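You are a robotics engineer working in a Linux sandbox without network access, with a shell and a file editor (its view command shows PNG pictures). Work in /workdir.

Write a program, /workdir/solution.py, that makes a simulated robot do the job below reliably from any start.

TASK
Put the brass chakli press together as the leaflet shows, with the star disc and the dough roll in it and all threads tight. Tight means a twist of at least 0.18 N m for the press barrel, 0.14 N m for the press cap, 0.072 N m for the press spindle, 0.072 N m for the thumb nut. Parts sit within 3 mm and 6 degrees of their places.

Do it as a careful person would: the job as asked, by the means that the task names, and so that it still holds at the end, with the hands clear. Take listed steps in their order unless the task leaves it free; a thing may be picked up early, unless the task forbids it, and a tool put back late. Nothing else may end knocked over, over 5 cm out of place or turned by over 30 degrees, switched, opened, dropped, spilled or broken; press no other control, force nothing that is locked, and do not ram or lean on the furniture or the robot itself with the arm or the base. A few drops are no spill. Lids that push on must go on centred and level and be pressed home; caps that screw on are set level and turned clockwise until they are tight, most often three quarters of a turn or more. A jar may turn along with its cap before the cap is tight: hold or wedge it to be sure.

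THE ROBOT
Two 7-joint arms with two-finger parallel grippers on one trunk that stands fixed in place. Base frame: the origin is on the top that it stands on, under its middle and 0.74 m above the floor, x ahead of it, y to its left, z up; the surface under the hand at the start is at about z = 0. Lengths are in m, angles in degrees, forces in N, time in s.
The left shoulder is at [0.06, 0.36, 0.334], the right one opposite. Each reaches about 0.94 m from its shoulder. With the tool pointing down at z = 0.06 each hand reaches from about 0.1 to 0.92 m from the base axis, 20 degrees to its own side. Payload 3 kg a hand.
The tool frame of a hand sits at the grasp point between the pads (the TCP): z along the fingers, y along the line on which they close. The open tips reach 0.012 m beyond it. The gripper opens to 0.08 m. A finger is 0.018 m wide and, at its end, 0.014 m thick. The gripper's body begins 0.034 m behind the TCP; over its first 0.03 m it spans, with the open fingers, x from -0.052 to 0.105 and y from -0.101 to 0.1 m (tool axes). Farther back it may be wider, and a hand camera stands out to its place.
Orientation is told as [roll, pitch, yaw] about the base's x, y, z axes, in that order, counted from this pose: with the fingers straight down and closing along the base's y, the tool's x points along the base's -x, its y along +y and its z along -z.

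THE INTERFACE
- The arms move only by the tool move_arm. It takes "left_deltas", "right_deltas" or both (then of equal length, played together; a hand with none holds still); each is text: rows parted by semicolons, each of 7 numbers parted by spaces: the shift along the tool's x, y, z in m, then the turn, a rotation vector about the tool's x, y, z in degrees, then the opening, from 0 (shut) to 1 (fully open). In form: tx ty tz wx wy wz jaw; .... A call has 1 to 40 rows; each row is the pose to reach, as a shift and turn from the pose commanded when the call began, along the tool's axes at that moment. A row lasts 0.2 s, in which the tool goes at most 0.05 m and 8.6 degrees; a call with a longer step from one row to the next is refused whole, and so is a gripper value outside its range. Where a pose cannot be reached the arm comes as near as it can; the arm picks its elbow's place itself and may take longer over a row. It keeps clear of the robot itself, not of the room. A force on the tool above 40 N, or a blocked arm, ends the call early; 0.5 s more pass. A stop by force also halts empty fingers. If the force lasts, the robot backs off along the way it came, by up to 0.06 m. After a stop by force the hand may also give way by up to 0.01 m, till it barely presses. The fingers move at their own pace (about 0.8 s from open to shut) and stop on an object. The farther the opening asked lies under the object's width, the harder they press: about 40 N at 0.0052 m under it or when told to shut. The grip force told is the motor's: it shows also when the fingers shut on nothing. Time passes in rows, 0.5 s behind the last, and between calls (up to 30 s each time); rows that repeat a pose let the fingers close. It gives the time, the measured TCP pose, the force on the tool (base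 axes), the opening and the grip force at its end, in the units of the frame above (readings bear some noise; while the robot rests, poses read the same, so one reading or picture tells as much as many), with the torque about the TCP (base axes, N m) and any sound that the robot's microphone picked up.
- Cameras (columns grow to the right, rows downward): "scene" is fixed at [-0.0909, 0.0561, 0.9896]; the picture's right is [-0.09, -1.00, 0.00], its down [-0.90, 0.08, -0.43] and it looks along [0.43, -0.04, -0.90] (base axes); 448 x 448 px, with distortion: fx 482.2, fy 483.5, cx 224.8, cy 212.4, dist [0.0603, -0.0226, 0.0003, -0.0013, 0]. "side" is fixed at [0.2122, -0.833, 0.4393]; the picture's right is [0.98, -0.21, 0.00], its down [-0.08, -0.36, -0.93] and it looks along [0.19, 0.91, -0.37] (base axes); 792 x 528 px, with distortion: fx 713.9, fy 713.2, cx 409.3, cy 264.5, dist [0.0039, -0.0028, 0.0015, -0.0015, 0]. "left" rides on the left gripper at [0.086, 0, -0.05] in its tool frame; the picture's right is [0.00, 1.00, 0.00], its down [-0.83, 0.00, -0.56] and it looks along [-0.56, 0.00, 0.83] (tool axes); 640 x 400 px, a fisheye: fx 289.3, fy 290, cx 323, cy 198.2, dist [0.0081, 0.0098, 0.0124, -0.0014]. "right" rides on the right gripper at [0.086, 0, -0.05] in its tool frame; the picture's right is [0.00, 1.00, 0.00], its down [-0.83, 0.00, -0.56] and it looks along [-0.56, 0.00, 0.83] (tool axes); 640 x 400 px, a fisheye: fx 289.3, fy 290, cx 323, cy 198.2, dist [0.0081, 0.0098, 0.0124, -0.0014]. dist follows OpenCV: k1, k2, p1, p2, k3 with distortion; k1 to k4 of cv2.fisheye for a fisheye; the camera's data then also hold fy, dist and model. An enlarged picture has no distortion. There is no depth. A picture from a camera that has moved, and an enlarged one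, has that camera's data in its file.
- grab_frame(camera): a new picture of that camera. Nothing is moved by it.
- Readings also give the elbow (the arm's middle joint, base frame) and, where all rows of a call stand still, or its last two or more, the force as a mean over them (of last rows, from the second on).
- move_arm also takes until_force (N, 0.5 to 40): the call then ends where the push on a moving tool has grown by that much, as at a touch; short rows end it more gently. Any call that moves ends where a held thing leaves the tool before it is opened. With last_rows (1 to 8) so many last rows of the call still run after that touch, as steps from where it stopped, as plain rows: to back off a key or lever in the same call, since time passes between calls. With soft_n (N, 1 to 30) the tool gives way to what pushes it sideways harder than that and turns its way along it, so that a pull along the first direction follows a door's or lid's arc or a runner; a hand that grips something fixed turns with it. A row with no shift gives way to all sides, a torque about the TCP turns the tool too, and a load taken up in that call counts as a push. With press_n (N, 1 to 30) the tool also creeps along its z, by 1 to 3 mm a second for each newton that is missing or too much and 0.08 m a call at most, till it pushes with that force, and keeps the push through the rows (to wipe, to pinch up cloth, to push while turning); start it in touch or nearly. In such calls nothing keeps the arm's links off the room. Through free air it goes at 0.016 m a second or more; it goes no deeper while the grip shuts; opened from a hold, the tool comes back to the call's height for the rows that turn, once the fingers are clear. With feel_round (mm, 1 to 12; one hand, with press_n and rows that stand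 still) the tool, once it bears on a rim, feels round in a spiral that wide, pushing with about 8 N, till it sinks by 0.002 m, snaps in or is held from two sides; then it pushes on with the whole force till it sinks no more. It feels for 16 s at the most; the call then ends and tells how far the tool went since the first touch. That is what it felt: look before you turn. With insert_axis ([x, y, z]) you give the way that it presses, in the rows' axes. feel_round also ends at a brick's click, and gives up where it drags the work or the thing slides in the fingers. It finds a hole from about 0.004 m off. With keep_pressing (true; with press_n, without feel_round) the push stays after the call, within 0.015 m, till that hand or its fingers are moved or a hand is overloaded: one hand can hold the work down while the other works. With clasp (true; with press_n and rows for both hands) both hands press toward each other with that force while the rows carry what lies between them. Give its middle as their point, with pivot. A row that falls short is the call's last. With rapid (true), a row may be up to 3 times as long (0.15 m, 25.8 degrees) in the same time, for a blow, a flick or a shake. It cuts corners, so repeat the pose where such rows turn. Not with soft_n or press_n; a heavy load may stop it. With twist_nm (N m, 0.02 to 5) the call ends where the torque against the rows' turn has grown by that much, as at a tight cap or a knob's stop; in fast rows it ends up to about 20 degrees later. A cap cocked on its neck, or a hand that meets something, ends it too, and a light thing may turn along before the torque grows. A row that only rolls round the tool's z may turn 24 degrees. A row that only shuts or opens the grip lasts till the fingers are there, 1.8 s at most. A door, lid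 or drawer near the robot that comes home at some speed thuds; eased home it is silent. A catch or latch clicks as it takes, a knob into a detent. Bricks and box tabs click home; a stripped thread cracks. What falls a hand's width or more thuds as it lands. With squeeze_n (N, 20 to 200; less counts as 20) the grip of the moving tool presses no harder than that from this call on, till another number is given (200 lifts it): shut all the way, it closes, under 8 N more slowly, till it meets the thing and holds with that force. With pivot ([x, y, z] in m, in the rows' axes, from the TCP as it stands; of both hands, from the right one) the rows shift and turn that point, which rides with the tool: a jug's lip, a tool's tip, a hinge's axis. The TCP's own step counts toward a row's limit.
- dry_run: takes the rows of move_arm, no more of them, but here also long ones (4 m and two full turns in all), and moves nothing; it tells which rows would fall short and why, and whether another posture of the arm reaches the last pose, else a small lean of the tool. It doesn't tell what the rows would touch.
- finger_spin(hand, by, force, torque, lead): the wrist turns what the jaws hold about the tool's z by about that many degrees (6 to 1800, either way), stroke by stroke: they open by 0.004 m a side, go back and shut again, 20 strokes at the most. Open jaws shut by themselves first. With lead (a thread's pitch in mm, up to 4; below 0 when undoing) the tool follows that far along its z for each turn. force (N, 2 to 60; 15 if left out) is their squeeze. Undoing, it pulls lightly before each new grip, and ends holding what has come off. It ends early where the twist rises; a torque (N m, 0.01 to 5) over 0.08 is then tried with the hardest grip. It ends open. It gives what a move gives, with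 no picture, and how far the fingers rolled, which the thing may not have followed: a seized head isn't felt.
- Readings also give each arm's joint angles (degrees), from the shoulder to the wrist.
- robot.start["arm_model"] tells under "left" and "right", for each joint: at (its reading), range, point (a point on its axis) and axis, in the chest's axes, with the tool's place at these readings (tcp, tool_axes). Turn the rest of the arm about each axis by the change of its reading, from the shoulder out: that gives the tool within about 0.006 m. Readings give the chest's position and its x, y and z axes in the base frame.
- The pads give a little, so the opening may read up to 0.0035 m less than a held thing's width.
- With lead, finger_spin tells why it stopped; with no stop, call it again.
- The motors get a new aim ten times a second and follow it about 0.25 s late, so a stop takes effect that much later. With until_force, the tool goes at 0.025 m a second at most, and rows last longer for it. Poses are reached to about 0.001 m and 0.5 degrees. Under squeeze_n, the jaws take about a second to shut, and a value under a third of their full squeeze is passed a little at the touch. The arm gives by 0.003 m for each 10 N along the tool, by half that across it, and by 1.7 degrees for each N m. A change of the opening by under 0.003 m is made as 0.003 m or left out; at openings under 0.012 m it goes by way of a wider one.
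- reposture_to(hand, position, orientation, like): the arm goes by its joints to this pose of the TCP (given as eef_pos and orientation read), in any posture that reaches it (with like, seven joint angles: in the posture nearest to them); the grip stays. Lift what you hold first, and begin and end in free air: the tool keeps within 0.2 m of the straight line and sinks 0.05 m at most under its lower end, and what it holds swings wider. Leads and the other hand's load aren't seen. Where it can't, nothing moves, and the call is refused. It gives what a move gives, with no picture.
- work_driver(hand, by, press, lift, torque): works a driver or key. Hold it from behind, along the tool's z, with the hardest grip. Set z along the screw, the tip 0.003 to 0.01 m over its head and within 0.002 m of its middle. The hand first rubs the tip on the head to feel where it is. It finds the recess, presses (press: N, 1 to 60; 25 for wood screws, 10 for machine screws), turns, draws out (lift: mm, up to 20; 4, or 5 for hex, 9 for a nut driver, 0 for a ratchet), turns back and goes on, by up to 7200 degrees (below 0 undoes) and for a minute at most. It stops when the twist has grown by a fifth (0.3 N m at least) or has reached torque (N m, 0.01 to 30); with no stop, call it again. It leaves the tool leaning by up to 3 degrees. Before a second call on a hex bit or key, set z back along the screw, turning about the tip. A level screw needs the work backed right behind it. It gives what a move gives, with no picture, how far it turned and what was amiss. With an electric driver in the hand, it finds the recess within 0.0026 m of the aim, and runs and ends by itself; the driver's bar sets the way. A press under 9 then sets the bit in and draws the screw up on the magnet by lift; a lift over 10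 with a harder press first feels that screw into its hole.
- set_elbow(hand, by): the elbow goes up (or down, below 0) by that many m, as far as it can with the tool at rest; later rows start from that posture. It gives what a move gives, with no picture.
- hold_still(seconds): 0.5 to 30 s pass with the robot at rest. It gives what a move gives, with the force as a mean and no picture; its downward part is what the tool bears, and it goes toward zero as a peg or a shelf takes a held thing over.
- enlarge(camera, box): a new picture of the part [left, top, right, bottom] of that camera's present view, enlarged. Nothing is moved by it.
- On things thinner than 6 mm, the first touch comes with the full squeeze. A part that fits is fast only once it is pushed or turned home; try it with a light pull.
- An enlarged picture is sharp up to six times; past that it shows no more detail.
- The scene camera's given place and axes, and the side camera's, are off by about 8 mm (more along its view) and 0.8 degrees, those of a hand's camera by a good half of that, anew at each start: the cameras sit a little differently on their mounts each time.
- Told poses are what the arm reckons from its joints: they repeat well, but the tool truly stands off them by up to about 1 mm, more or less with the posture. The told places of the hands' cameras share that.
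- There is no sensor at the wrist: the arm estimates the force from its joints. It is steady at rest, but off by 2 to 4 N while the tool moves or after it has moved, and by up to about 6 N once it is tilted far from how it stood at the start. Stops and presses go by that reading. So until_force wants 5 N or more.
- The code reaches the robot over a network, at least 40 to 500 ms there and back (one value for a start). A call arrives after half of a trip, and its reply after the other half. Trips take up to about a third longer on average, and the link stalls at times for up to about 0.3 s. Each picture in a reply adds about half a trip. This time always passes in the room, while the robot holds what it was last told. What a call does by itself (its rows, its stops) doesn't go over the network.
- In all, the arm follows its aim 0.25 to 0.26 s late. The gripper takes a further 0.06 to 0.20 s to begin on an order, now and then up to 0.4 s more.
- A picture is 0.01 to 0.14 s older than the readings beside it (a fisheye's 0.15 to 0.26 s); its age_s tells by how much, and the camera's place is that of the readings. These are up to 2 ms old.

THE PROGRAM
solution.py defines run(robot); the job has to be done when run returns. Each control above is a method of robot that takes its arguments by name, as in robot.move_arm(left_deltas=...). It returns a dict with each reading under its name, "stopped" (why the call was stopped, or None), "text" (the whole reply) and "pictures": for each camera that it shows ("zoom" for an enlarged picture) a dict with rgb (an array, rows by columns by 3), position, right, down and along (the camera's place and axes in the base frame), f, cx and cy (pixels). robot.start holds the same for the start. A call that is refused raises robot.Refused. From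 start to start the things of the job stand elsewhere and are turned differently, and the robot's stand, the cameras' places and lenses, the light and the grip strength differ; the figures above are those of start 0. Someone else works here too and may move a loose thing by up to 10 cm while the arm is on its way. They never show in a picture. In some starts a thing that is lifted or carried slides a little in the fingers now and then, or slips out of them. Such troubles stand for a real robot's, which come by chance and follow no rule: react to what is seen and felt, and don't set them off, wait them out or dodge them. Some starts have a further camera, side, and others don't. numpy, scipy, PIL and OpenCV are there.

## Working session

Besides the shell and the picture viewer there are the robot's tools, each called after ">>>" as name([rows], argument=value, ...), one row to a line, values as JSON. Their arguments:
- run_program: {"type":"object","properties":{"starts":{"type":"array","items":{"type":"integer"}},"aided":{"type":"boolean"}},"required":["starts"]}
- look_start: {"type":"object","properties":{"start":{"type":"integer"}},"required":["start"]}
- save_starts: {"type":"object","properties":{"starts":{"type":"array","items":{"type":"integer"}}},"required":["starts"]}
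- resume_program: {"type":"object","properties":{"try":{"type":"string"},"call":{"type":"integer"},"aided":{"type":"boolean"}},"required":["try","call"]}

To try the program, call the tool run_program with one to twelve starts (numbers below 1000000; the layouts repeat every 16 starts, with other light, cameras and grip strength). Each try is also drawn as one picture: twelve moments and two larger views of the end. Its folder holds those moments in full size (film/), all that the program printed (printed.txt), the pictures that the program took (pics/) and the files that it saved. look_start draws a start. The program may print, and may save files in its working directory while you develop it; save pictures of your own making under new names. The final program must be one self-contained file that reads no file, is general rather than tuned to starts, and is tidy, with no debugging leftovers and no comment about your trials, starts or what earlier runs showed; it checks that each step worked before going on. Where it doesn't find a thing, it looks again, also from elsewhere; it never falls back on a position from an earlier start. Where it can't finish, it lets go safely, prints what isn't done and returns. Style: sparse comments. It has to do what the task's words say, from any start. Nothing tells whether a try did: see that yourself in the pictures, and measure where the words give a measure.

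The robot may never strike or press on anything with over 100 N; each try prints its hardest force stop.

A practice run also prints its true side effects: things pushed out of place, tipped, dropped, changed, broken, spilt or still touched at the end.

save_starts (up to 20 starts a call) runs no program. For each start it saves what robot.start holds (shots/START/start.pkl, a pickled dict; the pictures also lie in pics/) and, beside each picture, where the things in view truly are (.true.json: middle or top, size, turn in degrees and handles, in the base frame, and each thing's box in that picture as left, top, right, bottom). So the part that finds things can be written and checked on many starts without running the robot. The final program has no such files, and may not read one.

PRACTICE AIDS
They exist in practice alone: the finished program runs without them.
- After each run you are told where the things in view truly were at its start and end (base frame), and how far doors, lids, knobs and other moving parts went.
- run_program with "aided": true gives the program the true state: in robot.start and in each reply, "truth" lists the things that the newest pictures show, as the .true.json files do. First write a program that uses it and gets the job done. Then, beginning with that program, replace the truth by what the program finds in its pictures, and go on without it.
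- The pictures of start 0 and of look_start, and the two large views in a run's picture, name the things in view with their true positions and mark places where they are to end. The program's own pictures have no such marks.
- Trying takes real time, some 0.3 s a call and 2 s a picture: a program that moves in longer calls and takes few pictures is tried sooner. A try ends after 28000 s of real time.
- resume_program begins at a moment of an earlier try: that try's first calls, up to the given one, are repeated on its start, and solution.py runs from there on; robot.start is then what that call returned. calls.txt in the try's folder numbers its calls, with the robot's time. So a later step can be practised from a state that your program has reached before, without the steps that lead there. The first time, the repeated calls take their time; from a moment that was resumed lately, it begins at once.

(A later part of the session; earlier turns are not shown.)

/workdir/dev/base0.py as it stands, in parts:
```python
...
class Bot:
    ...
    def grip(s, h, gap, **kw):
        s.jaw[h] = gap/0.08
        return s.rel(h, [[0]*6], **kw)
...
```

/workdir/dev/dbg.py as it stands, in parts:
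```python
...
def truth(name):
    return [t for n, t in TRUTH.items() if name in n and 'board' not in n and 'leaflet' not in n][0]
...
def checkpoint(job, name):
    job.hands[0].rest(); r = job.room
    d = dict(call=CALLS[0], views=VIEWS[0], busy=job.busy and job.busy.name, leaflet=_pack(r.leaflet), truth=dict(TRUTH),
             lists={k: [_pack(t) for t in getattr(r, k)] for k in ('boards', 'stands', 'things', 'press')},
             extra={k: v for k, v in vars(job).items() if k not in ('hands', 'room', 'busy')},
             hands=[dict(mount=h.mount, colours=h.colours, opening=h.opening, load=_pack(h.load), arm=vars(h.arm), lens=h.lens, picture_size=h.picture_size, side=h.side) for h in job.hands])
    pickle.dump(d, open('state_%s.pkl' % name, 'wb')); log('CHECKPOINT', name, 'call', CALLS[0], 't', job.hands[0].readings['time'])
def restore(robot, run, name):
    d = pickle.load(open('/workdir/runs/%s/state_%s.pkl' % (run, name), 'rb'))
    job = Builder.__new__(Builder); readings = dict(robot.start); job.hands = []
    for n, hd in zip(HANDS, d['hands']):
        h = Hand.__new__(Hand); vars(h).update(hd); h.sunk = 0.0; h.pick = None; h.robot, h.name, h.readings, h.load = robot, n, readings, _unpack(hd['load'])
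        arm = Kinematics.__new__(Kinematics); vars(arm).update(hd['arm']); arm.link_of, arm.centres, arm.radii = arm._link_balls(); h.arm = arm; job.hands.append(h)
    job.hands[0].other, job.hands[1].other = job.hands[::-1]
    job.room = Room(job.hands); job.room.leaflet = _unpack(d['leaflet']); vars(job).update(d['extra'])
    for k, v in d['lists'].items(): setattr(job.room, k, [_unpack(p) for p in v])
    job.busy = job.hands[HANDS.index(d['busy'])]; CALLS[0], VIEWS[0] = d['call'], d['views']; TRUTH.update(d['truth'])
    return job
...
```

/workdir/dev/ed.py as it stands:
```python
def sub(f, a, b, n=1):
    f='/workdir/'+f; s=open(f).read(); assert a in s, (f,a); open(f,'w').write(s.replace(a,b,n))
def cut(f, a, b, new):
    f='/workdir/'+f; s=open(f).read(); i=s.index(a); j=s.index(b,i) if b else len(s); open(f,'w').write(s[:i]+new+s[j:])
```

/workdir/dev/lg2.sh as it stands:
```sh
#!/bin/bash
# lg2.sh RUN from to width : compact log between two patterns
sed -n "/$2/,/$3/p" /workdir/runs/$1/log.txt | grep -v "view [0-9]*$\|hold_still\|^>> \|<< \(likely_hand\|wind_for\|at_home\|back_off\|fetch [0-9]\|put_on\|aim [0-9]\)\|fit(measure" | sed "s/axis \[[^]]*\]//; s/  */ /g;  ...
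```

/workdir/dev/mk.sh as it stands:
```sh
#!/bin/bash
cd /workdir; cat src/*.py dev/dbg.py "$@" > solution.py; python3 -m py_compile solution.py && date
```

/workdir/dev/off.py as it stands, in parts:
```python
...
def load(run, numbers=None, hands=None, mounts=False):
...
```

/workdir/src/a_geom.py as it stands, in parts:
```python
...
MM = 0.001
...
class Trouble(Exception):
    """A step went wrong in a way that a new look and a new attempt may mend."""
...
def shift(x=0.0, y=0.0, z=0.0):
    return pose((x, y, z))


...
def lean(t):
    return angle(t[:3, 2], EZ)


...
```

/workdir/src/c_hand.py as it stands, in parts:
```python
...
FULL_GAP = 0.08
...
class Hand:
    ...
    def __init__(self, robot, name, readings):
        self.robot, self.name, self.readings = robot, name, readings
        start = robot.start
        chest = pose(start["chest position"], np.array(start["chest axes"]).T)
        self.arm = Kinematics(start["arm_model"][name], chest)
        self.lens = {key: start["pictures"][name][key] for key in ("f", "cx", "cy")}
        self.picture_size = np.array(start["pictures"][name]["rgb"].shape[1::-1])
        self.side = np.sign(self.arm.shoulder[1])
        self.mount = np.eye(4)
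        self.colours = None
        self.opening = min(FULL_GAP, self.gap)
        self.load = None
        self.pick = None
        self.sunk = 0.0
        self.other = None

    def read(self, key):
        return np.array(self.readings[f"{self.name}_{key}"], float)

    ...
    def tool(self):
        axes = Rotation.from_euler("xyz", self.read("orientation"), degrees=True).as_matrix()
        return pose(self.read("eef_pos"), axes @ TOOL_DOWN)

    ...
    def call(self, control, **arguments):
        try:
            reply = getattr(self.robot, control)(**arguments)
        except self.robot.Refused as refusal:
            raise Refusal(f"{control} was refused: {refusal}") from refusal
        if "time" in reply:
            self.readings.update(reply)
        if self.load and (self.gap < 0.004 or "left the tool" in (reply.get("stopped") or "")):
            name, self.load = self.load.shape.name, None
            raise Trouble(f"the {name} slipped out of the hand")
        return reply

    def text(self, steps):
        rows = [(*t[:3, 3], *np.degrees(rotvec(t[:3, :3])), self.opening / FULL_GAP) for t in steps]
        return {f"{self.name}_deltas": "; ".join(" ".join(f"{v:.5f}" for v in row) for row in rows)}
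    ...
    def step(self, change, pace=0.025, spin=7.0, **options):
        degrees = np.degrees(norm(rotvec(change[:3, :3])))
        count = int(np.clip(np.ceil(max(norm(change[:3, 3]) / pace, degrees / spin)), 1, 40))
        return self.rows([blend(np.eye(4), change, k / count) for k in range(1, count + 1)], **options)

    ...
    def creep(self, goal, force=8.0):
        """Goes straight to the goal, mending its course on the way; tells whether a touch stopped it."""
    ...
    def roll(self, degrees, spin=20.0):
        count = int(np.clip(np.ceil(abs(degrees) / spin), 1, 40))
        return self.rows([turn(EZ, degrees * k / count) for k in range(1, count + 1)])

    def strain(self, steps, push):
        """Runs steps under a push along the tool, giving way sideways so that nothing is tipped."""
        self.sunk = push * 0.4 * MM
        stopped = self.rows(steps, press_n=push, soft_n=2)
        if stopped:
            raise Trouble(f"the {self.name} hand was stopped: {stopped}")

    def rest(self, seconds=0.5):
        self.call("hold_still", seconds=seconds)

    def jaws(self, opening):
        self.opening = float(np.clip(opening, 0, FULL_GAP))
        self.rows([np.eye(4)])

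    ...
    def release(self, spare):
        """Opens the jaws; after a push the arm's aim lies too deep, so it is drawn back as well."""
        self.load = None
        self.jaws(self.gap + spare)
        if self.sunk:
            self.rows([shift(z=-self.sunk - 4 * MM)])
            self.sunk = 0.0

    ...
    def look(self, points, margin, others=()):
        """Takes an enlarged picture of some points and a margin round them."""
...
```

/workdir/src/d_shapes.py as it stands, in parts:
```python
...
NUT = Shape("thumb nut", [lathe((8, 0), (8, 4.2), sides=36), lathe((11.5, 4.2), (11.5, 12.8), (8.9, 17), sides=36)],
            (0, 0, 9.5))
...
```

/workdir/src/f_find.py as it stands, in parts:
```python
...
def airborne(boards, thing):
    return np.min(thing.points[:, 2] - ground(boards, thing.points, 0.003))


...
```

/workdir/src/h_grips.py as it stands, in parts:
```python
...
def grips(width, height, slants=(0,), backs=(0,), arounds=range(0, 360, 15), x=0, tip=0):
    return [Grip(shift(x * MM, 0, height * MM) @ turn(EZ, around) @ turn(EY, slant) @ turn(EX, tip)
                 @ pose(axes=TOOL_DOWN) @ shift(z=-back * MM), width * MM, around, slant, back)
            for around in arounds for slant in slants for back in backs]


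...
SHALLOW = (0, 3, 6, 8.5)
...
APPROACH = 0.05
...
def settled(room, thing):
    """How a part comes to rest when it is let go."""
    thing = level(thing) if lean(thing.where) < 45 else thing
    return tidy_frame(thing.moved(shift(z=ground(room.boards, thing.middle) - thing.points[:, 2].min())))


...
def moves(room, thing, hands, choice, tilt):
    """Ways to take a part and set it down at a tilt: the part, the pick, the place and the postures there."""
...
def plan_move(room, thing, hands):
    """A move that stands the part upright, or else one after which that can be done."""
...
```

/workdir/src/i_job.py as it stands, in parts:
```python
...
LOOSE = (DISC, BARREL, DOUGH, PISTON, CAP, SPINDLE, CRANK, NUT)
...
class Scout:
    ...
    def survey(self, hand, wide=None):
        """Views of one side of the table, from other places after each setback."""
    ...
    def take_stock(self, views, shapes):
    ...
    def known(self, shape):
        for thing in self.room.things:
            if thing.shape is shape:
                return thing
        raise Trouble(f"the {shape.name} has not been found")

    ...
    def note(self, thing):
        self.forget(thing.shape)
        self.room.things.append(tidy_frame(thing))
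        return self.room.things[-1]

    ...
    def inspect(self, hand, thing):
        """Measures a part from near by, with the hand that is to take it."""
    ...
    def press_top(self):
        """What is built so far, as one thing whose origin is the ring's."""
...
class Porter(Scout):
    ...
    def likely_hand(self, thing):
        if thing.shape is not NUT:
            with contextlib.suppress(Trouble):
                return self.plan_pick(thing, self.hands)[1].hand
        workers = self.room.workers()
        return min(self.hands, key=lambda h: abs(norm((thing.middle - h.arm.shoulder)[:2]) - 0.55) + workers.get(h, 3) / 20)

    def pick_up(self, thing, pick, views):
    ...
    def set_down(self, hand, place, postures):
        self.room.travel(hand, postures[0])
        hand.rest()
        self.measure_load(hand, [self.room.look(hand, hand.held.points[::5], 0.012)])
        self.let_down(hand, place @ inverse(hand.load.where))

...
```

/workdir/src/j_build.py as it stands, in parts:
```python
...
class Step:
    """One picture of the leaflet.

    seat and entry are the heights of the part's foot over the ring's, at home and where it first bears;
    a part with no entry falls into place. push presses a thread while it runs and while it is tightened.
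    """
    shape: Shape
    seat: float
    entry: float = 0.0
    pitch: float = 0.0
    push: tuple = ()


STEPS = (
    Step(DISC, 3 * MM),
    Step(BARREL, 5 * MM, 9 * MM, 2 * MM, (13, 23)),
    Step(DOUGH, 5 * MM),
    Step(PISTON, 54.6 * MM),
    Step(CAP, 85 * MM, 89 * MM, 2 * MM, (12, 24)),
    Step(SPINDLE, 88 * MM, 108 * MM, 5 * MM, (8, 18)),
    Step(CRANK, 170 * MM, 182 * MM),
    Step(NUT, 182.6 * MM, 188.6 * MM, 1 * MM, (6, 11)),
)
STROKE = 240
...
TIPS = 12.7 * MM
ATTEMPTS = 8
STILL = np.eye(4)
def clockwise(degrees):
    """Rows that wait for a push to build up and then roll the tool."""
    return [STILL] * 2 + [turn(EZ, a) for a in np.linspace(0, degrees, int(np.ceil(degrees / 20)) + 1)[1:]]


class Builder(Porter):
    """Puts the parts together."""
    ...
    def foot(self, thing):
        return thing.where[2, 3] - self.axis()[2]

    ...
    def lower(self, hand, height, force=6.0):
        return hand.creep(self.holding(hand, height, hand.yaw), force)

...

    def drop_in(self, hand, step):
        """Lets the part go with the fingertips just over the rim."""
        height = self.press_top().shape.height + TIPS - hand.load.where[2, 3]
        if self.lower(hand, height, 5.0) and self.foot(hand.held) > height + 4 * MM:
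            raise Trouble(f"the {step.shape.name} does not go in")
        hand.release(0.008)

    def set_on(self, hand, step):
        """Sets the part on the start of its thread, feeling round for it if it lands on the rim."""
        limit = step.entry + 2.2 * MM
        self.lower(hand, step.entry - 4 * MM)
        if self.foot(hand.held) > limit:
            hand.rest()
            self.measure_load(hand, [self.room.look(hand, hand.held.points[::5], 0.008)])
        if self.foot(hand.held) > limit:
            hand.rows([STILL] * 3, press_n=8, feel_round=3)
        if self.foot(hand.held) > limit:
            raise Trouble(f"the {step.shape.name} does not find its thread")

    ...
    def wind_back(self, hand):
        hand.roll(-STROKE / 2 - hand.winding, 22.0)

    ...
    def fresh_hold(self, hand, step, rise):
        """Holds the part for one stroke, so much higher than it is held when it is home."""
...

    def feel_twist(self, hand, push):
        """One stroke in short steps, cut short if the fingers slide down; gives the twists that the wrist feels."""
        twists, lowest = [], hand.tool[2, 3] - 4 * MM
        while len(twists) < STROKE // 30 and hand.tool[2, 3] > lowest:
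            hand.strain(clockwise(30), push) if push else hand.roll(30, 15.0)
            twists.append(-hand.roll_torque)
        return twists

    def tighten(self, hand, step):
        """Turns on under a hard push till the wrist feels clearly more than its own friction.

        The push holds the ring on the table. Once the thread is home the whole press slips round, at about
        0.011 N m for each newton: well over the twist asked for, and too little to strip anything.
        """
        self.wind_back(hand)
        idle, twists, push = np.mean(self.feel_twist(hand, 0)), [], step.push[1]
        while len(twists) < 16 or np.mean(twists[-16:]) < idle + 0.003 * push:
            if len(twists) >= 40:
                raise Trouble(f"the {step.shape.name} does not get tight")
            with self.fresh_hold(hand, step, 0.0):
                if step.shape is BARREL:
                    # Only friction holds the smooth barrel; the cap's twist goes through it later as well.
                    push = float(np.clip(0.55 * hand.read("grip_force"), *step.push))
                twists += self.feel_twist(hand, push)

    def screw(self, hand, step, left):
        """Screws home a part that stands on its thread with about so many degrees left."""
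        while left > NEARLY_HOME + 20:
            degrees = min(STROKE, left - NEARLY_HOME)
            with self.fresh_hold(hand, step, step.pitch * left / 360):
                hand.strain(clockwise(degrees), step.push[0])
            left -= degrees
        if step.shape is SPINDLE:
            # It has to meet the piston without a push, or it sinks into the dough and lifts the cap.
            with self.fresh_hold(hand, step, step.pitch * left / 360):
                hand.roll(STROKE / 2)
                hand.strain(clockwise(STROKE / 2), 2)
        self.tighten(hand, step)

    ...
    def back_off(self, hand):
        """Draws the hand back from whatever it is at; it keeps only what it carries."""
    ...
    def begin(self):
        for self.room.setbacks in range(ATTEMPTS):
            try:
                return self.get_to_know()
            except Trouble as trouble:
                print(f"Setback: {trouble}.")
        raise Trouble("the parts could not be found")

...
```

```bash
cd /workdir && dev/lg2.sh 053_start4 "CHECKPOINT crank" "will not stand" 200 | grep -v "reposture\|^ \(spare\)\|survey\|locate_press\|search_press\|let_down\|set_down 0\|pick_up 0\|plan_pick\|0 0 0 0 0 0 1 " | sed 's/^TRUTH.*| thumb nut \([^|]*\)|.*/TRUTH nut \1/' | sed -n '22,75p'
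```

```text
 #671 1 rows to 0 0 0 0 0 0 0.49 -> r t1007.6 p[0.3697, -0.0996, 0.1012] o[0.1, 0.1, -19.8] F[1.3, 0.8, 0.5] gap0.0395 g0.0 
 fit(pick_up) thumb nut foot [ 370.6 -109.1 18.9] lean 90.7 head 92.5 q 0.85
 fit(pick_up) thumb nut foot [ 370.6 -108.9 19.2] lean 90.9 head 86.1 q 0.83
 #676 9 rows to -0.0002 0.0001 0.0411 0.21 -0.18 0.04 0.49 uf8 -> r t1018.8 p[0.3699, -0.0956, 0.0363] o[0.1, -15.7, -87.9] F[-0.6, 0.1, -0.9] gap0.0395 g0.0 
 #677 4 rows to 0.0004 0.0001 0.0062 0.23 -0.18 0.14 0.49 uf8 -> r t1020.2 p[0.3703, -0.0967, 0.0301] o[-0.4, -16.1, -88.3] F[0.9, -0.2, -2.9] gap0.0395 g0.0 
 #678 2 rows to -0 -0.0001 0.0029 -0.38 0.22 -0.25 0.49 uf8 -> r t1021.2 p[0.3702, -0.0969, 0.0272] o[0.1, -16.1, -87.9] F[1.4, 0.1, -2.3] gap0.0395 g0.1 
 #679 1 rows to 0 0 0 0 0 0 0 -> r t1022.3 p[0.3702, -0.0974, 0.0272] o[0.1, -16.1, -87.9] F[1.3, 0.5, -2.5] gap0.0216 g35.2 
 #680 2 rows to -0.0033 0 -0.0115 0 0 0 0 -> r t1023.3 p[0.37, -0.0974, 0.0392] o[0.1, -16.0, -87.9] F[0.3, -0.9, -2.7] gap0.0216 g34.9 
 #681 4 rows to -0.016 0.0001 -0.0558 0 0 0 0 -> r t1024.7 p[0.3699, -0.098, 0.0972] o[0.1, -16.1, -87.9] F[2.2, 0.8, -1.5] gap0.0216 g34.9 
<< measure_load 0.1s thumb nut foot [-12.5 0. 13.5] lean 105.4 head 179.3 q 0.61
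 #685 8 rows to -0.029 0.0001 0.021 -0.41 -0.38 -0.39 0 uf6 -> r t1035.1 p[0.3154, -0.1032, 0.0392] o[1.2, 54.6, -28.9] F[-1.2, -3.7, -1.7] gap0.0216 g34.4 
 #686 4 rows to -0.0053 -0.0001 0.0032 0.07 0.01 0.47 0 uf6 -> r t1036.4 p[0.3158, -0.1031, 0.033] o[0.0, 54.7, -30.4] F[-1.1, -2.6, -2.5] gap0.0216 g35.1 
 #687 3 rows to -0.0027 -0.0003 0.0014 0.09 -0.08 -0.39 0 uf6 -> r t1037.6 p[0.3166, -0.1036, 0.0295] o[0.5, 54.3, -29.5] F[-1.8, -4.0, -1.5] gap0.0216 g35.0 
 #688 1 rows to 0 0 0 0 0 0 0.45 -> r t1038.6 p[0.3166, -0.1036, 0.0295] o[0.5, 54.3, -29.5] F[-1.9, -4.0, -0.9] gap0.0356 g0.0 
 #689 4 rows to 0 0 -0.05 0 0 0 0.45 -> r t1039.9 p[0.3511, -0.1245, 0.0587] o[0.5, 54.2, -29.5] F[0.4, -1.2, -3.0] gap0.0356 g0.1 
<< inspect 0.9s thumb nut foot [ 308.4 -108. 12.1] lean 64.2 head -144.9 q 0.78
 #698 1 rows to 0 0 0 0 0 0 0.49 -> l t1055.5 p[0.3104, -0.0999, 0.1454] o[-0.2, 0.1, 140.1] F[-0.3, 0.1, 0.2] gap0.0395 g0.0 
 fit(pick_up) thumb nut foot [ 308.2 -108.2 12.4] lean 64.1 head -144.9 q 0.90
 fit(pick_up) thumb nut foot [ 308.4 -108.1 12.4] lean 64.5 head -144.7 q 0.80
 #702 9 rows to 0.0002 -0.0001 0.0406 -0.06 -0.17 -0.09 0.49 uf8 -> l t1061.6 p[0.3152, -0.1034, 0.0341] o[-0.1, 0.8, -144.9] F[0.1, -0.3, 2.3] gap0.0395 g0.2 
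 #703 4 rows to -0.0002 -0.0001 0.0063 -0.06 -0.27 -0.09 0.49 uf8 -> l t1063.0 p[0.315, -0.1029, 0.0273] o[0.3, 0.5, -144.9] F[1.0, -0.9, 1.6] gap0.0395 g0.0 
 #704 2 rows to -0.0003 0.0004 0.0025 0.34 0.03 -0.09 0.49 uf8 -> l t1063.9 p[0.3153, -0.1043, 0.0254] o[-0.4, 0.3, -144.9] F[0.7, -0.1, 2.4] gap0.0395 g0.1 
 #705 1 rows to 0 0 0 0 0 0 0 -> l t1064.9 p[0.3151, -0.1031, 0.0254] o[-0.4, 0.3, -144.4] F[0.2, 0.3, 1.3] gap0.0218 g35.4 
 #706 3 rows to 0.0001 -0.0001 -0.012 0 0 0 0 -> l t1066.1 p[0.3149, -0.1034, 0.037] o[-0.4, 0.3, -144.4] F[0.2, -0.4, -1.2] gap0.0218 g34.8 
 #707 4 rows to 0.0003 -0.0004 -0.058 0 0 0 0 -> l t1067.4 p[0.3144, -0.1031, 0.095] o[-0.4, 0.3, -144.4] F[0.8, -1.1, 0.4] gap0.0218 g35.4 
<< measure_load 0.1s thumb nut foot [-9.2 -0. 12.4] lean 114.3 head -178.8 q 0.81
 #711 8 rows to -0.0324 0.0001 0.023 0.44 0.6 -0.5 0 uf6 -> l t1074.2 p[0.2902, -0.1066, 0.0346] o[0.3, 55.7, -89.2] F[1.3, -0.7, 2.0] gap0.0218 g34.7 
 #712 3 rows to -0.0044 -0.0001 0.0029 0.02 0 0.06 0 uf6 -> l t1075.3 p[0.29, -0.1066, 0.0296] o[0.3, 55.6, -89.2] F[1.8, -1.2, 3.6] gap0.0218 g35.0 
 #713 3 rows to -0.0028 0 0.0018 0.02 0.1 0.06 0 uf6 -> l t1076.5 p[0.2899, -0.107, 0.0263] o[0.3, 55.6, -89.2] F[1.3, -1.1, 2.4] gap0.0218 g35.1 
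 #714 1 rows to 0 0 0 0 0 0 0.45 -> l t1077.5 p[0.29, -0.107, 0.0263] o[0.3, 55.6, -89.2] F[1.4, -1.1, 2.9] gap0.0358 g0.1 
 #715 4 rows to 0 0 -0.05 0 0 0 0.45 -> l t1078.8 p[0.2907, -0.1482, 0.0547] o[0.2, 55.6, -89.3] F[1.5, -1.1, 1.5] gap0.0358 g0.1 
<< inspect 1.3s thumb nut foot [289.2 -99.1 19.2] lean 86.8 head 82.6 q 0.82
 #723 1 rows to 0 0 0 0 0 0 0.49 -> l t1093.2 p[0.2896, -0.1001, 0.1446] o[-0.1, -0.1, 100.2] F[0.8, -0.3, 0.7] gap0.0395 g0.1 
 fit(pick_up) thumb nut foot [289.1 -98.6 19. ] lean 86.8 head 82.4 q 0.47
 fit(pick_up) thumb nut foot [289.2 -99.1 19.2] lean 86.6 head 82.3 q 0.71
 #727 9 rows to -0.0002 0.0003 0.0413 0.17 0.14 0.33 0.49 uf8 -> l t1098.4 p[0.2866, -0.1152, 0.0351] o[0.1, -26.7, 82.1] F[0.2, -1.7, 3.0] gap0.0395 g0.0 
 #728 3 rows to 0.0002 -0.0003 0.0055 0.05 0.14 -0.11 0.49 uf8 -> l t1099.6 p[0.2875, -0.1129, 0.03] o[0.1, -26.7, 82.1] F[1.7, -1.7, 1.9] gap0.0395 g0.1 
 #729 2 rows to 0.0002 0.0002 0.0029 0.05 0.14 -0.11 0.49 uf8 -> l t1100.6 p[0.2873, -0.1119, 0.0275] o[0.1, -26.7, 82.1] F[1.6, -2.0, 2.1] gap0.0395 g0.0 
 #730 1 rows to 0 0 0 0 0 0 0 -> l t1101.7 p[0.2874, -0.1118, 0.0276] o[-0.1, -26.2, 82.2] F[1.3, -1.7, 2.5] gap0.0216 g35.2 
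 #731 2 rows to -0.0053 -0 -0.0108 0 0 0 0 -> l t1102.7 p[0.2869, -0.1121, 0.0398] o[-0.1, -26.2, 82.1] F[1.5, -1.2, 0.5] gap0.0216 g34.8 
 #732 4 rows to -0.0256 -0.0001 -0.052 0 0 0 0 -> l t1104.0 p[0.2875, -0.1119, 0.0977] o[0.0, -26.2, 82.2] F[1.5, -0.9, 1.0] gap0.0216 g35.3 
<< measure_load 0.1s thumb nut foot [-9.5 0.4 14.9] lean 119.5 head -179.8 q 0.63
 #736 8 rows to -0.0294 -0.0006 0.0237 0.18 0.21 -0.05 0 uf6 -> l t1113.2 p[0.2961, -0.104, 0.0364] o[0.0, 50.3, -30.1] F[0.2, 0.5, 1.9] gap0.0216 g35.1 
 #737 4 rows to -0.0049 0 0.0042 0.18 0.21 -0.05 0 uf6 -> l t1114.5 p[0.2958, -0.1042, 0.0304] o[0.0, 50.2, -29.6] F[1.0, -1.2, 1.8] gap0.0216 g34.9 
 #738 3 rows to -0.0027 0.0003 0.0022 -0.2 0.31 0.27 0 uf6 -> l t1115.7 p[0.2964, -0.104, 0.0259] o[-0.5, 50.6, -30.4] F[-0.3, -0.3, 0.6] gap0.0216 g34.9 
 #739 1 rows to 0 0 0 0 0 0 0.45 -> l t1116.7 p[0.2964, -0.1041, 0.0259] o[-0.5, 50.6, -30.4] F[-0.3, -0.2, 1.1] gap0.0356 g0.1 
 #740 4 rows to 0 0 -0.05 0 0 0 0.45 -> l t1118.0 p[0.3293, -0.1228, 0.0577] o[-0.5, 50.6, -30.4] F[-0.9, 0.0, 0.9] gap0.0356 g0.0 
<< inspect 1.4s thumb nut foot [285.1 -98.3 16. ] lean 81.3 head 152.8 q 0.78
 #748 1 rows to 0 0 0 0 0 0 0.49 -> l t1134.0 p[0.2906, -0.0997, 0.1449] o[0.0, 0.1, 100.2] F[1.1, 0.1, 1.3] gap0.0395 g0.1 
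 fit(pick_up) thumb nut foot [284.3 -98.3 15.9] lean 81.3 head 153.1 q 0.79
 fit(pick_up) thumb nut foot [285. -98.6 16.3] lean 81.5 head 153.3 q 0.76
 #752 9 rows to -0.0003 0.0004 0.0413 -0.65 -0.37 -0.72 0.49 uf8 -> l t1139.3 p[0.2995, -0.1062, 0.0331] o[0.0, -26.5, 153.5] F[0.8, -0.9, 1.5] gap0.0395 g0.1 
 #753 3 rows to 0.0002 -0.0003 0.0057 -0.23 0.03 -0.27 0.49 uf8 -> l t1140.4 p[0.2968, -0.1045, 0.0277] o[0.1, -26.5, 153.9] F[0.7, 0.6, 1.4] gap0.0395 g0.1 
 #754 2 rows to 0.0007 -0.0001 0.0024 0.05 0.03 0.09 0.49 uf8 -> l t1141.4 p[0.2972, -0.1049, 0.025] o[0.1, -26.5, 153.9] F[0.1, -0.6, 2.2] gap0.0395 g0.1 
```

```bash
cd /workdir && cat > /tmp/e2.py <<'EOF'
exec(open('/workdir/dev/ed.py').read())
J='src/j_build.py'
sub(J,'''    a part with no entry falls into place. push presses a thread while it runs and while it is tightened.
''','''    a part with no entry falls into place. push presses a thread while it runs and, at most, while it is
    tightened; on a smooth part the fingers bear only some share of their squeeze as a push.
''')
sub(J,'''    push: tuple = ()
''','''    push: tuple = ()
    share: float = np.inf
''')
sub(J,'(13, 23))','(13, 23), 0.52)')
sub(J,'(12, 24))','(12, 29))')
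sub(J,'(6, 11))','(6, 15), 0.46)')
sub(J,'ATTEMPTS = 8','ATTEMPTS = 12')
cut(J,'    def feel_twist(','    def screw(','''    def feel_twist(self, hand, push):
        """One stroke in short steps, cut short by a slide or a jolt; gives the twists that the wrist feels."""
        twists, lowest = [], hand.tool[2, 3] - 4 * MM
        with contextlib.suppress(Trouble):
            while len(twists) < STROKE // 30 and hand.tool[2, 3] > lowest:
                hand.strain(clockwise(30), push) if push else hand.roll(30, 15.0)
                twists.append(-hand.roll_torque)
        return twists

    def tighten(self, hand, step):
        """Turns on under a hard push till the wrist feels clearly more than its own friction.

        The push holds the ring on the table. Once the thread is home the whole press slips round, at about
        0.01 N m for each newton: well over the twist asked for, and too little to strip anything.
        The cap's twist goes through the barrel's thread as well.
        """
        self.wind_back(hand)
        hand.idle_twists += self.feel_twist(hand, 0)
        twists = []
        for _ in range(10):
            with self.fresh_hold(hand, step, 0.0):
                push = float(np.clip(step.share * hand.read("grip_force"), *step.push))
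                twists += self.feel_twist(hand, push)
            if len(twists) >= 16 and np.mean(twists[-16:]) > np.mean(hand.idle_twists) + 0.0035 * push:
                return
        raise Trouble(f"the {step.shape.name} does not get tight")

''')
cut(J,'    def drop_in(','    def set_on(','''    def drop_in(self, hand, step):
        """Lets the part go with the fingertips just over the rim."""
        height = self.press_top().shape.height + TIPS + 1 * MM - hand.load.where[2, 3]
        if self.lower(hand, height, 5.0):
            if self.foot(hand.held) > height + 4 * MM:
                raise Trouble(f"the {step.shape.name} does not go in")
            hand.step(shift(z=-1.5 * MM))
        hand.release(0.008)

''')
H='src/c_hand.py'
sub(H,'''        self.sunk = 0.0
        self.other''','''        self.sunk = 0.0
        self.idle_twists = []
        self.other''')
cut(H,'        if self.load and (self.gap < 0.004','        return reply','''        if self.load and (self.gap < 0.004 or "left the tool" in (reply.get("stopped") or "")):
            load, self.load = self.load, None
            self.rest(1.0)
            if self.gap > 0.004 and self.read("grip_force") > 0.4:
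                self.load = load
            raise Trouble(f"the {load.shape.name} slipped {'in' if self.load else 'out of'} the hand")
''')
sub('dev/dbg.py',"h.pick = None;","h.pick = None; h.idle_twists = hd.get('idle', []);")
sub('dev/dbg.py',"hands=[dict(mount=h.mount,","hands=[dict(idle=h.idle_twists, mount=h.mount,")
EOF
python3 /tmp/e2.py && cat > dev/x76.py <<'EOF'
def nut_truth(h):
    h.look(h.tool[:3, 3], 0.03); t = truth('thumb')
    return '%s t%s z%s' % ([round(1000*x) for x in t['centre']], t['tilt'], [round(1000*x) for x in t['foot_top_z']])
def let_down(self, hand, tool):
    hand.creep(shift(z=0.6 * MM) @ tool, 6.0)
    thing = hand.held
    a = nut_truth(hand)
    hand.release(0.014)
    b = nut_truth(hand)
    hand.step(shift(z=-APPROACH), pace=0.015)
    c = nut_truth(hand)
    print('slant %d back %.1f tooltilt %.0f lean %.0f air %.1f |' % (hand.pick.grip.slant, hand.pick.grip.back, 180-lean(hand.tool), lean(thing.where), 1000*airborne(self.room.boards, thing)), a, '>', b, '>', c)
    self.note(settled(self.room, thing))
Builder.let_down = let_down
def run(robot):
    b = Builder(robot); b.begin()
    for k in range(9):
        try:
            hand = b.likely_hand(b.known(NUT)) if k == 0 else b.busy
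            hand.jaws(FULL_GAP)
            thing, views = b.inspect(hand, b.known(NUT))
            if lean(thing.where) < 30:
                plan = next(moves(b.room, thing, {hand: 0}, grips(23, 9, (-40, 40), SHALLOW), 90))
            else:
                plan = plan_move(b.room, thing, {hand: 0})
            thing, pick, place, postures = plan
            b.pick_up(thing, pick, views); b.set_down(pick.hand, place, postures)
        except (Trouble, StopIteration) as e:
            print('trouble', e); b.back_off(b.busy)
            b.take_stock(b.survey(b.hands[1]) + b.survey(b.hands[0]), LOOSE)
EOF
dev/mk.sh dev/x76.py
```

```text
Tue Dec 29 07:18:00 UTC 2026
```

>>> run_program(starts=[4,5], aided=true)

```text
start 4: the program ran to its end; ended at 531 s after 342 calls; force stops 0; side effects: none; picture: runs/054_start4/film.png
truly, at the start (base frame, m): press ring middle [0.285, 0.03, 0.007], turned -90.0 degrees; star disc middle [0.365, 0.245, 0.023], turned -90.0 degrees; dough roll middle [0.278, 0.282, 0.033], turned -110.0 degrees; press piston middle [0.249, 0.353, 0.025], turned 41.0 degrees; press crank middle [0.19, -0.248, 0.03], turned 59.0 degrees; press barrel middle [0.325, -0.109, 0.033], turned 25.0 degrees; press cap middle [0.204, -0.097, 0.022], turned 91.0 degrees; press spindle middle [0.36, -0.25, 0.059], turned 90.0 degrees; thumb nut middle [0.394, -0.048, 0.011], turned 2.0 degrees; chakli press leaflet middle [0.549, -0.083, 0.133], turned -84.0 degrees; checked cloth middle [0.521, 0.495, 0.018], its own corners [[0.556, 0.396, 0.001], [0.459, 0.438, 0.001], [0.415, 0.445, 0.002], [0.58, 0.636, 0.004]], 29% lying open; ribbon disc middle [0.365, 0.315, 0.023], turned -90.0 degrees; sieve disc middle [0.365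, 0.175, 0.023], turned -90.0 degrees; white disc board middle [0.305, 0.245, 0.011], turned -90.0 degrees; white crank board middle [0.305, -0.185, 0.022], turned -90.0 degrees
truly, at the end (base frame, m): press ring middle [0.285, 0.03, 0.007], turned -90.0 degrees; star disc middle [0.365, 0.245, 0.023], turned -90.0 degrees; dough roll middle [0.278, 0.282, 0.033], turned -110.0 degrees; press piston middle [0.249, 0.353, 0.025], turned 41.0 degrees; press crank middle [0.19, -0.248, 0.03], turned 59.0 degrees; press barrel middle [0.325, -0.109, 0.033], turned 25.0 degrees; press cap middle [0.204, -0.097, 0.022], turned 91.0 degrees; press spindle middle [0.36, -0.25, 0.059], turned 90.0 degrees; thumb nut middle [0.155, 0.182, 0.009], turned 30.0 degrees; sieve disc middle [0.365, 0.175, 0.023], turned -90.0 degrees; white disc board middle [0.305, 0.245, 0.011], turned -90.0 degrees; ribbon disc middle [0.365, 0.315, 0.023], turned -90.0 degrees; chakli press leaflet middle [0.55, -0.083, 0.133], turned -84.0 degrees
slant 0 back 13.0 tooltilt 0 lean 90 air 0.6 | [370, 19, 12] t90 z[-3, 26] > [370, 19, 11] t90 z[-3, 25] > [370, 19, 11] t90 z[-3, 25]
slant 70 back 8.5 tooltilt 53 lean 15 air 2.2 | [250, 161, 24] t18 z[12, 37] > [252, 158, 17] t0 z[8, 25] > [252, 158, 17] t0 z[8, 25]
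trouble the thumb nut is not where it was
slant 115 back 8.5 tooltilt 30 lean 90 air 0.7 | [250, 161, 21] t58 z[4, 38] > [249, 162, 19] t51 z[2, 36] > [249, 162, 19] t51 z[2, 36]
slant 75 back 6.0 tooltilt 55 lean 20 air 2.9 | [230, 161, 24] t57 z[9, 40] > [222, 166, 19] t52 z[2, 36] > [222, 166, 19] t51 z[2, 36]
slant 60 back 3.0 tooltilt 50 lean 10 air 4.4 | [230, 160, 23] t11 z[11, 34] > [232, 159, 17] t0 z[8, 25] > [232, 159, 17] t0 z[8, 25]
slant 130 back 8.5 tooltilt 34 lean 90 air 1.0 | [227, 161, 35] t55 z[17, 52] > [228, 169, 19] t50 z[3, 36] > [228, 170, 19] t51 z[2, 36]
trouble reposture_to was refused: it found no way there; nothing moved
trouble the thumb nut has not been found

start 5: the program ran to its end; ended at 537 s after 323 calls; force stops 0; side effects: none; picture: runs/054_start5/film.png
truly, at the start (base frame, m): press ring middle [0.285, 0.03, 0.007], turned -90.0 degrees; star disc middle [0.365, 0.245, 0.023], turned -90.0 degrees; dough roll middle [0.277, 0.426, 0.02], turned -4.0 degrees; press piston middle [0.188, 0.284, 0.023], turned -115.0 degrees; press crank middle [0.24, -0.316, 0.022], turned -178.0 degrees; press barrel middle [0.314, -0.081, 0.033], turned -46.0 degrees; press cap middle [0.224, -0.127, 0.022], turned -93.0 degrees; press spindle middle [0.36, -0.25, 0.059], turned 90.0 degrees; thumb nut middle [0.43, -0.132, 0.011], turned -92.0 degrees; chakli press leaflet middle [0.568, -0.035, 0.133], turned -85.0 degrees; white crank board middle [0.305, -0.185, 0.022], turned -90.0 degrees; sieve disc middle [0.365, 0.175, 0.023], turned -90.0 degrees; ribbon disc middle [0.365, 0.315, 0.023], turned -90.0 degrees; white disc board middle [0.305, 0.245, 0.011], turned -90.0 degrees; checked cloth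 middle [0.521, 0.495, 0.018], its own corners [[0.556, 0.396, 0.001], [0.459, 0.438, 0.001], [0.415, 0.445, 0.002], [0.58, 0.635, 0.004]], 29% lying open
truly, at the end (base frame, m): press ring middle [0.285, 0.03, 0.007], turned -90.0 degrees; star disc middle [0.365, 0.245, 0.023], turned -90.0 degrees; dough roll middle [0.277, 0.426, 0.02], turned -4.0 degrees; press piston middle [0.188, 0.284, 0.023], turned -115.0 degrees; press crank middle [0.24, -0.316, 0.022], turned -178.0 degrees; press barrel middle [0.314, -0.081, 0.033], turned -46.0 degrees; press cap middle [0.224, -0.127, 0.022], turned -93.0 degrees; press spindle middle [0.36, -0.25, 0.059], turned 90.0 degrees; thumb nut middle [0.389, 0.045, 0.009], turned 134.0 degrees; sieve disc middle [0.365, 0.175, 0.023], turned -90.0 degrees; white disc board middle [0.305, 0.245, 0.011], turned -90.0 degrees; ribbon disc middle [0.365, 0.315, 0.023], turned -90.0 degrees; chakli press leaflet middle [0.568, -0.035, 0.133], turned -85.0 degrees
slant -80 back 8.5 tooltilt 11 lean 89 air 0.5 | [389, 20, 11] t91 z[-3, 26] > [389, 20, 11] t90 z[-3, 25] > [389, 20, 11] t90 z[-3, 25]
slant 70 back 8.5 tooltilt 53 lean 15 air 2.3 | [390, 40, 13] t18 z[1, 26] > [389, 45, 9] t0 z[0, 17] > [389, 45, 9] t0 z[0, 17]
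trouble 
trouble 
trouble 
trouble 
trouble 
trouble 
trouble
```

```bash
cd /workdir && cat src/e_vision.py; sed -n 50,64p src/d_shapes.py
```

```text
# ---------------------------------------------------------------- seeing

def ramp(x, low, high):
    return np.clip((x - low) / (high - low), 0, 1)


def hues(rgb):
    """Yellowness, which wood and white share and brass exceeds, and depth of colour."""
    red, green, blue = np.moveaxis(np.log(cv2.GaussianBlur(rgb.astype(np.float32), (0, 0), 0.7) + 5), -1, 0)
    return 2 * green - red - blue, red - blue


def learn_colours(hand, views):
    upper = np.vstack([v.rgb[:len(v.rgb) * 3 // 5] for v in views])
    yellow, deep = (h[upper.max(axis=2) > 35] for h in hues(upper))
    bright = upper.min(axis=2)[upper.max(axis=2) > 35]
    white = np.median(deep[bright > np.percentile(bright, 93)])
    hand.colours = np.median(yellow), white, np.percentile(deep[deep > white + 0.3], 70)


def likeness(view, tint):
    """For each pixel, how much it looks like brass, dough, the crank's knob or a white board."""
    if not view.maps:
        plain, white, wood = view.hand.colours
        yellow, deep = hues(view.rgb)
        yellow, light = yellow - plain, view.rgb[..., :2].min(axis=2)
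        glare = light > np.clip(1.3 * np.percentile(light, 95), 205, 247)
        brass = np.maximum(ramp(yellow, 0.12, 0.4), ramp(deep - wood, 0.3, 0.6) * ramp(yellow, -0.45, -0.3))
        brass[glare] = np.maximum(brass[glare], 0.6)
        knob = ramp(-cv2.GaussianBlur(yellow, (0, 0), 1.2), 0.1, 0.22) * ramp(deep - white, 0.25, 0.45)
        glow = view.rgb[..., 1] - view.rgb[..., 2].astype(np.float32)
        pale = ramp(deep - white, 0.36, 0.14) * (1 - brass)
        maps = {"lit": ramp(glow, 0, np.median(glow[brass > 0.9]) + 1 if brass.max() > 0.9 else 80),
                "brass": brass, "dough": ramp(yellow, 0.08, 0.3), "knob": knob, "white": pale,
                "bare": np.maximum(pale, brass)}
        view.maps.update({key: np.uint8(255 * value) for key, value in maps.items()})
    return view.maps[tint]


def sample(picture, pixels):
    flat = np.clip(pixels, -1e4, 1e4).astype(np.float32).reshape(-1, 2)
    padded = np.zeros((-(-len(flat) // 256) * 256 + 256, 2), np.float32)
    padded[:len(flat)] = flat
    values = cv2.remap(picture, padded.reshape(-1, 256, 2), None, cv2.INTER_LINEAR, borderMode=cv2.BORDER_REPLICATE)
    return values.reshape(len(padded), -1)[:len(flat)].reshape(pixels.shape[:-1] + picture.shape[2:]) / np.float32(255)


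def hand_boxes(gap):
    """The fingers and the palm, as boxes (low corner, high corner) in the tool's frame."""
    boxes = [((-0.034, -0.103, -0.11), (0.034, 0.103, -0.0335))]
    for x, y, z in (((0.0098, (-0.001, 0.0145), (-0.009, 0.0125))), (0.0105, (0.002, 0.021), (-0.02, -0.005)),
                    (0.0115, (0.0, 0.028), (-0.036, -0.018))):
        boxes += [((-x, gap / 2 + y[0], z[0]), (x, gap / 2 + y[1], z[1])),
                  ((-x, -gap / 2 - y[1], z[0]), (x, -gap / 2 - y[0], z[1]))]
    return np.array(boxes)


def pierces(eye, points, boxes):
    rays = points - eye
    slowness = 1 / np.where(np.abs(rays) < 1e-9, 1e-9, rays)
    hit = np.zeros(len(points), bool)
    for low, high in boxes:
        a, b = (low - eye) * slowness, (high - eye) * slowness
        enter, leave = np.minimum(a, b).max(axis=1), np.maximum(a, b).min(axis=1)
        hit |= (enter < leave) & (leave > 0) & (enter < 1)
    return hit


def hidden(view, points):
    """Which points the robot itself hides from a view."""
    eye = view.camera[:3, 3]
    to_tool = inverse(view.tool)
    hit = pierces(apply(to_tool, eye), apply(to_tool, points), hand_boxes(view.gap))
    length = norm(points - eye)
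    rays = (points - eye) / length[:, None]
    centres, radii = view.shades[:, :3] - eye, view.shades[:, 3]
    ahead = (centres @ view.camera[:3, 2] > 0) & (norm(centres) > radii)
    for centre, radius in zip(centres[ahead], radii[ahead]):
        along = rays @ centre
        hit |= (along > 0) & (along < length) & (centre @ centre - along ** 2 < radius ** 2)
    return hit


def hull(points, view, camera):
    pixels = view.project(points, camera)
    order = cv2.convexHull(pixels.astype(np.float32), returnPoints=False)[:, 0]
    order = np.append(order, order[0])
    sides = np.diff(pixels[order], axis=0)
    return points[order], pixels[order][:-1], unit(sides[:, ::-1] * (1, -1)), norm(sides)


def outside(pixels, corners, normals):
    return (pixels @ normals.T - np.sum(corners * normals, axis=1)).max(axis=1)


def masks(view, shape):
    """The silhouettes of the other known things, against which no edge can be told."""
    pieces = [apply(t.where, piece) for t in view.others if t.shape not in shape.members for piece in t.shape.pieces]
    return [hull(piece, view, view.camera)[1:3] for piece in pieces
            if np.all((piece - view.camera[:3, 3]) @ view.camera[:3, 2] > 0.01)
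            and view.inside(view.project(piece), -len(view.rgb) // 4).any()]


def outline(shape, where, view, camera, count, covers=()):
    """Points on the visible silhouette of a shape, their pixels and outward normals."""
    solids = [hull(apply(where, piece), view, camera) for piece in shape.pieces]
    bores = [hull(apply(where, loop), view, camera) for loop in shape.bore]
    spacing = max(sum(h[3].sum() for h in solids) / count, 1.0)
    found = []
    for group, sign in ((solids, 1), (bores, -1)):
        for own in group[:shape.bright]:
            corners, _, normals, lengths = own
            ends = np.cumsum(lengths)
            along = np.arange(min(spacing, ends[-1]) / 2, ends[-1], spacing)
            k = np.searchsorted(ends, along)
            points = corners[k + 1] + ((ends[k] - along) / lengths[k])[:, None] * (corners[k] - corners[k + 1])
            pixels = view.project(points, camera)
            keep = view.inside(pixels, 4)
            for other in group:
                if other is not own:
                    keep &= sign * outside(pixels + 0.3 * sign * normals[k], *other[1:3]) > 0
            found.append(np.hstack([points, pixels, sign * normals[k]])[keep])
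    found = np.vstack(found)
    for cover in covers:
        found = found[outside(found[:, 3:5], *cover) > 2]
    found = found[~hidden(view, found[:, :3]) & ((found[:, :3] - camera[:3, 3]) @ camera[:3, 2] > 0.02)]
    return found[:, :3], found[:, 3:5], found[:, 5:]


def find_edges(view, tint, pixels, normals, reach):
    """Along each normal: how far out the thing's edge lies, in pixels, and how clear it is."""
    stride = max(reach / 10, 0.7)
    width = 3
    offsets = stride * np.arange(-np.ceil(reach / stride) - width + 0.5, np.ceil(reach / stride) + width)
    profile = sample(likeness(view, tint), pixels[:, None] + offsets[:, None] * normals[:, None])
    total = np.pad(np.cumsum(profile, axis=1), ((0, 0), (1, 0)))
    drop = (2 * total[:, width:-width] - total[:, :-2 * width] - total[:, 2 * width:]) / width
    places = offsets[width - 1:-width] + stride / 2
    best = np.argmax(drop * np.exp(-0.4 * (places / reach) ** 2), axis=1)
    rows = np.arange(len(pixels))
    edge, clarity = places[best], ramp(drop[rows, best], 0.15, 0.55)
    if stride < 1.5:
        fine = np.arange(-4, 4.1, 0.5)
        colours = sample(view.rgb, pixels[:, None] + (edge[:, None] + fine)[..., None] * normals[:, None])
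        slope = norm(colours[:, 3:] - colours[:, :-3])
        middles = (fine[3:] + fine[:-3]) / 2
        peak = np.argmax(slope * np.exp(-0.5 * (middles / 1.8) ** 2), axis=1)
        near = np.abs(middles - middles[peak][:, None]) < 1.1
        weight = near * np.maximum(slope - 0.5 * slope[rows, peak][:, None], 0) + 1e-9
        edge = edge + weight @ middles / weight.sum(axis=1)
        clarity = clarity * (0.25 + 0.75 * ramp(slope[rows, peak], 0.015, 0.06))
    return edge, clarity


def fit(thing, views, reaches, slack=(0.03, 30.0), wobble=0.3 * MM, count=120, calibrate=False):
    """Moves a thing till its outline meets the edges in all views.

    slack tells how far it may shift (m) and turn (degrees), in all or for each of the base's axes;
    wobble how far each camera may stand off its told place. With calibrate, the mount moves too.
    """
    shape, where = thing.shape, thing.where
    covers = [masks(view, shape) for view in views]
    sigma = np.concatenate([np.broadcast_to(slack[0], 3), np.radians(np.broadcast_to(slack[1], 3)),
                            np.full(3, 0.008), np.full(3, 0.015), np.full(3 * len(views), wobble)])
    if not calibrate:
        sigma[6:12] = 1e-8
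    moved = np.zeros(len(sigma))
    support = seen = 0.0
    for reach in reaches:
        middle = apply(where, shape.middle)
        rows, misses, weights, scales, allowed = [], [], [], [], []
        for k, view in enumerate(views):
            camera = pose(moved[12 + 3 * k:15 + 3 * k]) @ view.camera
            scale = view.f / norm(middle - camera[:3, 3])
            points, pixels, normals = outline(shape, where, view, camera, count, covers[k])
            if len(points) < 5:
                continue
            span = max(reach * scale, 2.5)
            miss, clarity = find_edges(view, shape.tint, pixels, normals, span)
            local = apply(inverse(camera), points)
            pull = view.f / local[:, 2:] * np.column_stack([normals, -np.sum(normals * local[:, :2], 1) / local[:, 2]])
            world = pull @ camera[:3, :3].T
            row = np.zeros((len(points), len(sigma)))
            push = -world @ camera[:3, :3]
            row[:, :12] = np.hstack([world, np.cross(points - middle, world),
                                     push, np.cross(local, push)])
            row[:, 12 + 3 * k:15 + 3 * k] = -world
            rows.append(row), misses.append(miss), weights.append(clarity)
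            scales.append(np.full(len(points), max(0.3 * span, 0.8)))
            allowed.append(np.full(len(points), max(0.5 * span, 0.6 * MM * scale, 1.3)))
        if not rows:
            return Thing(shape, where, 0.0)
        rows, misses, weights, scales = (np.concatenate(part) for part in (rows, misses, weights, scales))
        rows, step = rows * sigma, np.zeros(len(sigma))
        for tightness in (2.0, 1.0, 0.7):
            agree = 1 / (1 + ((misses - rows @ step) / (tightness * scales)) ** 2) ** 2
            weighted = rows.T * (weights * agree * 40 / count / scales ** 2)
            step = np.linalg.solve(weighted @ rows + np.eye(len(sigma)), weighted @ misses - moved / sigma)
        support = np.sum((weights > 0.2) * (np.abs(misses - rows @ step) < np.concatenate(allowed)))
        seen = len(misses)
        step *= sigma
        moved += step
        where = pose(middle) @ twist(step[:6]) @ pose(-middle) @ where
        if calibrate:
            views[0].hand.mount = views[0].hand.mount @ twist(step[6:12])
    return Thing(shape, where, support / max(seen, 0.3 * count))


COARSE = np.array([9, 7, 5, 4, 3, 2, 1.5]) * MM
FINE = np.array([4, 3, 2, 1.4, 1, 0.7, 0.5, 0.4]) * MM


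def open_centre(disc, views):
    """How much of a disc's middle is cut out."""
    a = np.linspace(0, 2 * np.pi, 16, endpoint=False)
    spots = apply(disc.where, [(r * np.cos(b), r * np.sin(b), DISC.height / 2) for r in (2 * MM, 4 * MM) for b in a])
    values = [sample(likeness(v, "brass"), v.project(spots)).mean() for v in views
              if v.inside(v.project(spots)).all() and not hidden(v, spots).any()]
    return 1 - np.median(values) if values else 0.0


def bead_lead(barrel, views):
    """By how many times the shading is rougher at the barrel's upper end, where the bead belongs."""
    roughness = np.full(2, 0.003)
    for view in views:
        eye = apply(inverse(barrel.where), view.camera[:3, 3])
        around = np.arctan2(eye[1], eye[0]) + np.radians(np.arange(-50, 51, 4))[:, None]
        band = np.arange(10.5, 21, 0.5)
        for end, heights in enumerate((band, 90 - band)):
            spots = np.stack(np.broadcast_arrays(25 * np.cos(around), 25 * np.sin(around), heights), axis=-1) * MM
            shade = sample(cv2.GaussianBlur(view.rgb, (0, 0), 1), view.project(apply(barrel.where, spots)))
            shade = cv2.blur(np.log(shade.sum(axis=-1) + 0.05), (1, 5))
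            roughness[end] += np.median(np.abs(shade[:, 4:] - 2 * shade[:, 2:-2] + shade[:, :-4]).mean(axis=1))
    return roughness[1] / roughness[0]


def contrast(view, starts, ends):
    """How clearly the picture changes across each of some straight edges."""
    a, b = view.project(starts), view.project(ends)
    along = a[..., None, :] + np.linspace(0.1, 0.9, 12)[:, None] * (b - a)[..., None, :]
    width = max(1.5, 0.25 * MM * view.f / norm(np.mean(starts.reshape(-1, 3), axis=0) - view.camera[:3, 3]))
    across = width * unit((b - a)[..., ::-1] * (1, -1))[..., None, :]
    near, far = (np.log(sample(view.rgb, along + side * across) + 0.03) for side in (-1, 1))
    return np.sqrt(norm((near - far).mean(axis=-2)))


def rim_height(views, mouth, radius, heights):
    """The height at which a round edge shows best down the barrel, and by how much it stands out there."""
    offsets = np.vstack([np.zeros(3), ring_of(6, 0.8 * MM), ring_of(8, 1.5 * MM)])
    rims = np.array([ring_of(16, radius, z) for z in heights])[:, None] + offsets[:, None] + mouth * (1, 1, 0)
    score = 0
    for view in views:
        eye = view.camera[:3, 3]
        crossing = eye + (rims - eye) * (mouth[2] - eye[2]) / (rims[..., 2:] - eye[2])
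        shown = norm(crossing - mouth) < BORE - 1 * MM
        shown &= np.roll(shown, 1, axis=2)
        edges = contrast(view, rims, np.roll(rims, 1, axis=2))
        score = score + np.sum(edges * shown, axis=2) / np.maximum(shown.sum(axis=2), 5)
    score = score.max(axis=1) / len(views)
    return heights[score.argmax()], score.max() - np.median(score)


def find_star(views, centre):
    """The middle of the star's hole near the ring's centre, or None."""
    across = np.arange(-12, 12.1, 0.5)
    spots = centre + MM * np.stack(np.meshgrid(across, across, np.arange(2.0, 18.0, 0.5)), axis=-1).reshape(-1, 3)
    score = 0
    for view in views:
        brass, size = likeness(view, "brass"), view.f * MM / norm(centre - view.camera[:3, 3])
        wide, narrow = (sample(cv2.GaussianBlur(brass, (0, 0), s * size), view.project(spots)) for s in (7, 3.5))
        score = score + (wide - narrow) / len(views)
    best = spots[score.argmax()]
    around = np.mean([sample(likeness(v, "brass"), v.project(best + ring_of(24, 0.013))) for v in views])
    return best if score.max() > 0.15 and around > 0.6 else None
    def rests(self):
        """The poses in which it lies still on the plane z = 0, with its middle over the origin."""
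        found = []
        tilts = np.arange(0.0, 360.0, 1.0)
        heights = np.array([-apply(turn(EX, t), self.points - self.middle)[:, 2].min() for t in tilts])
        for k, tilt in enumerate(tilts):
            around = heights[np.arange(k - 8, k + 9) % len(tilts)]
            if heights[k] <= around.min() and min(around[0], around[-1]) > heights[k] + 0.05 * MM:
                if tilt <= 180 or not self.turned:
                    found.append(shift(z=heights[k]) @ turn(EX, tilt) @ pose(-self.middle))
        return found


RING = Shape("ring", [lathe((28.4, 0), (29, 0.6), (29, 13.4), (28.4, 14))], (0, 0, 6),
             bore=[lathe((19, 0)), lathe((19, 3)), lathe((25.5, 13.5))])
```

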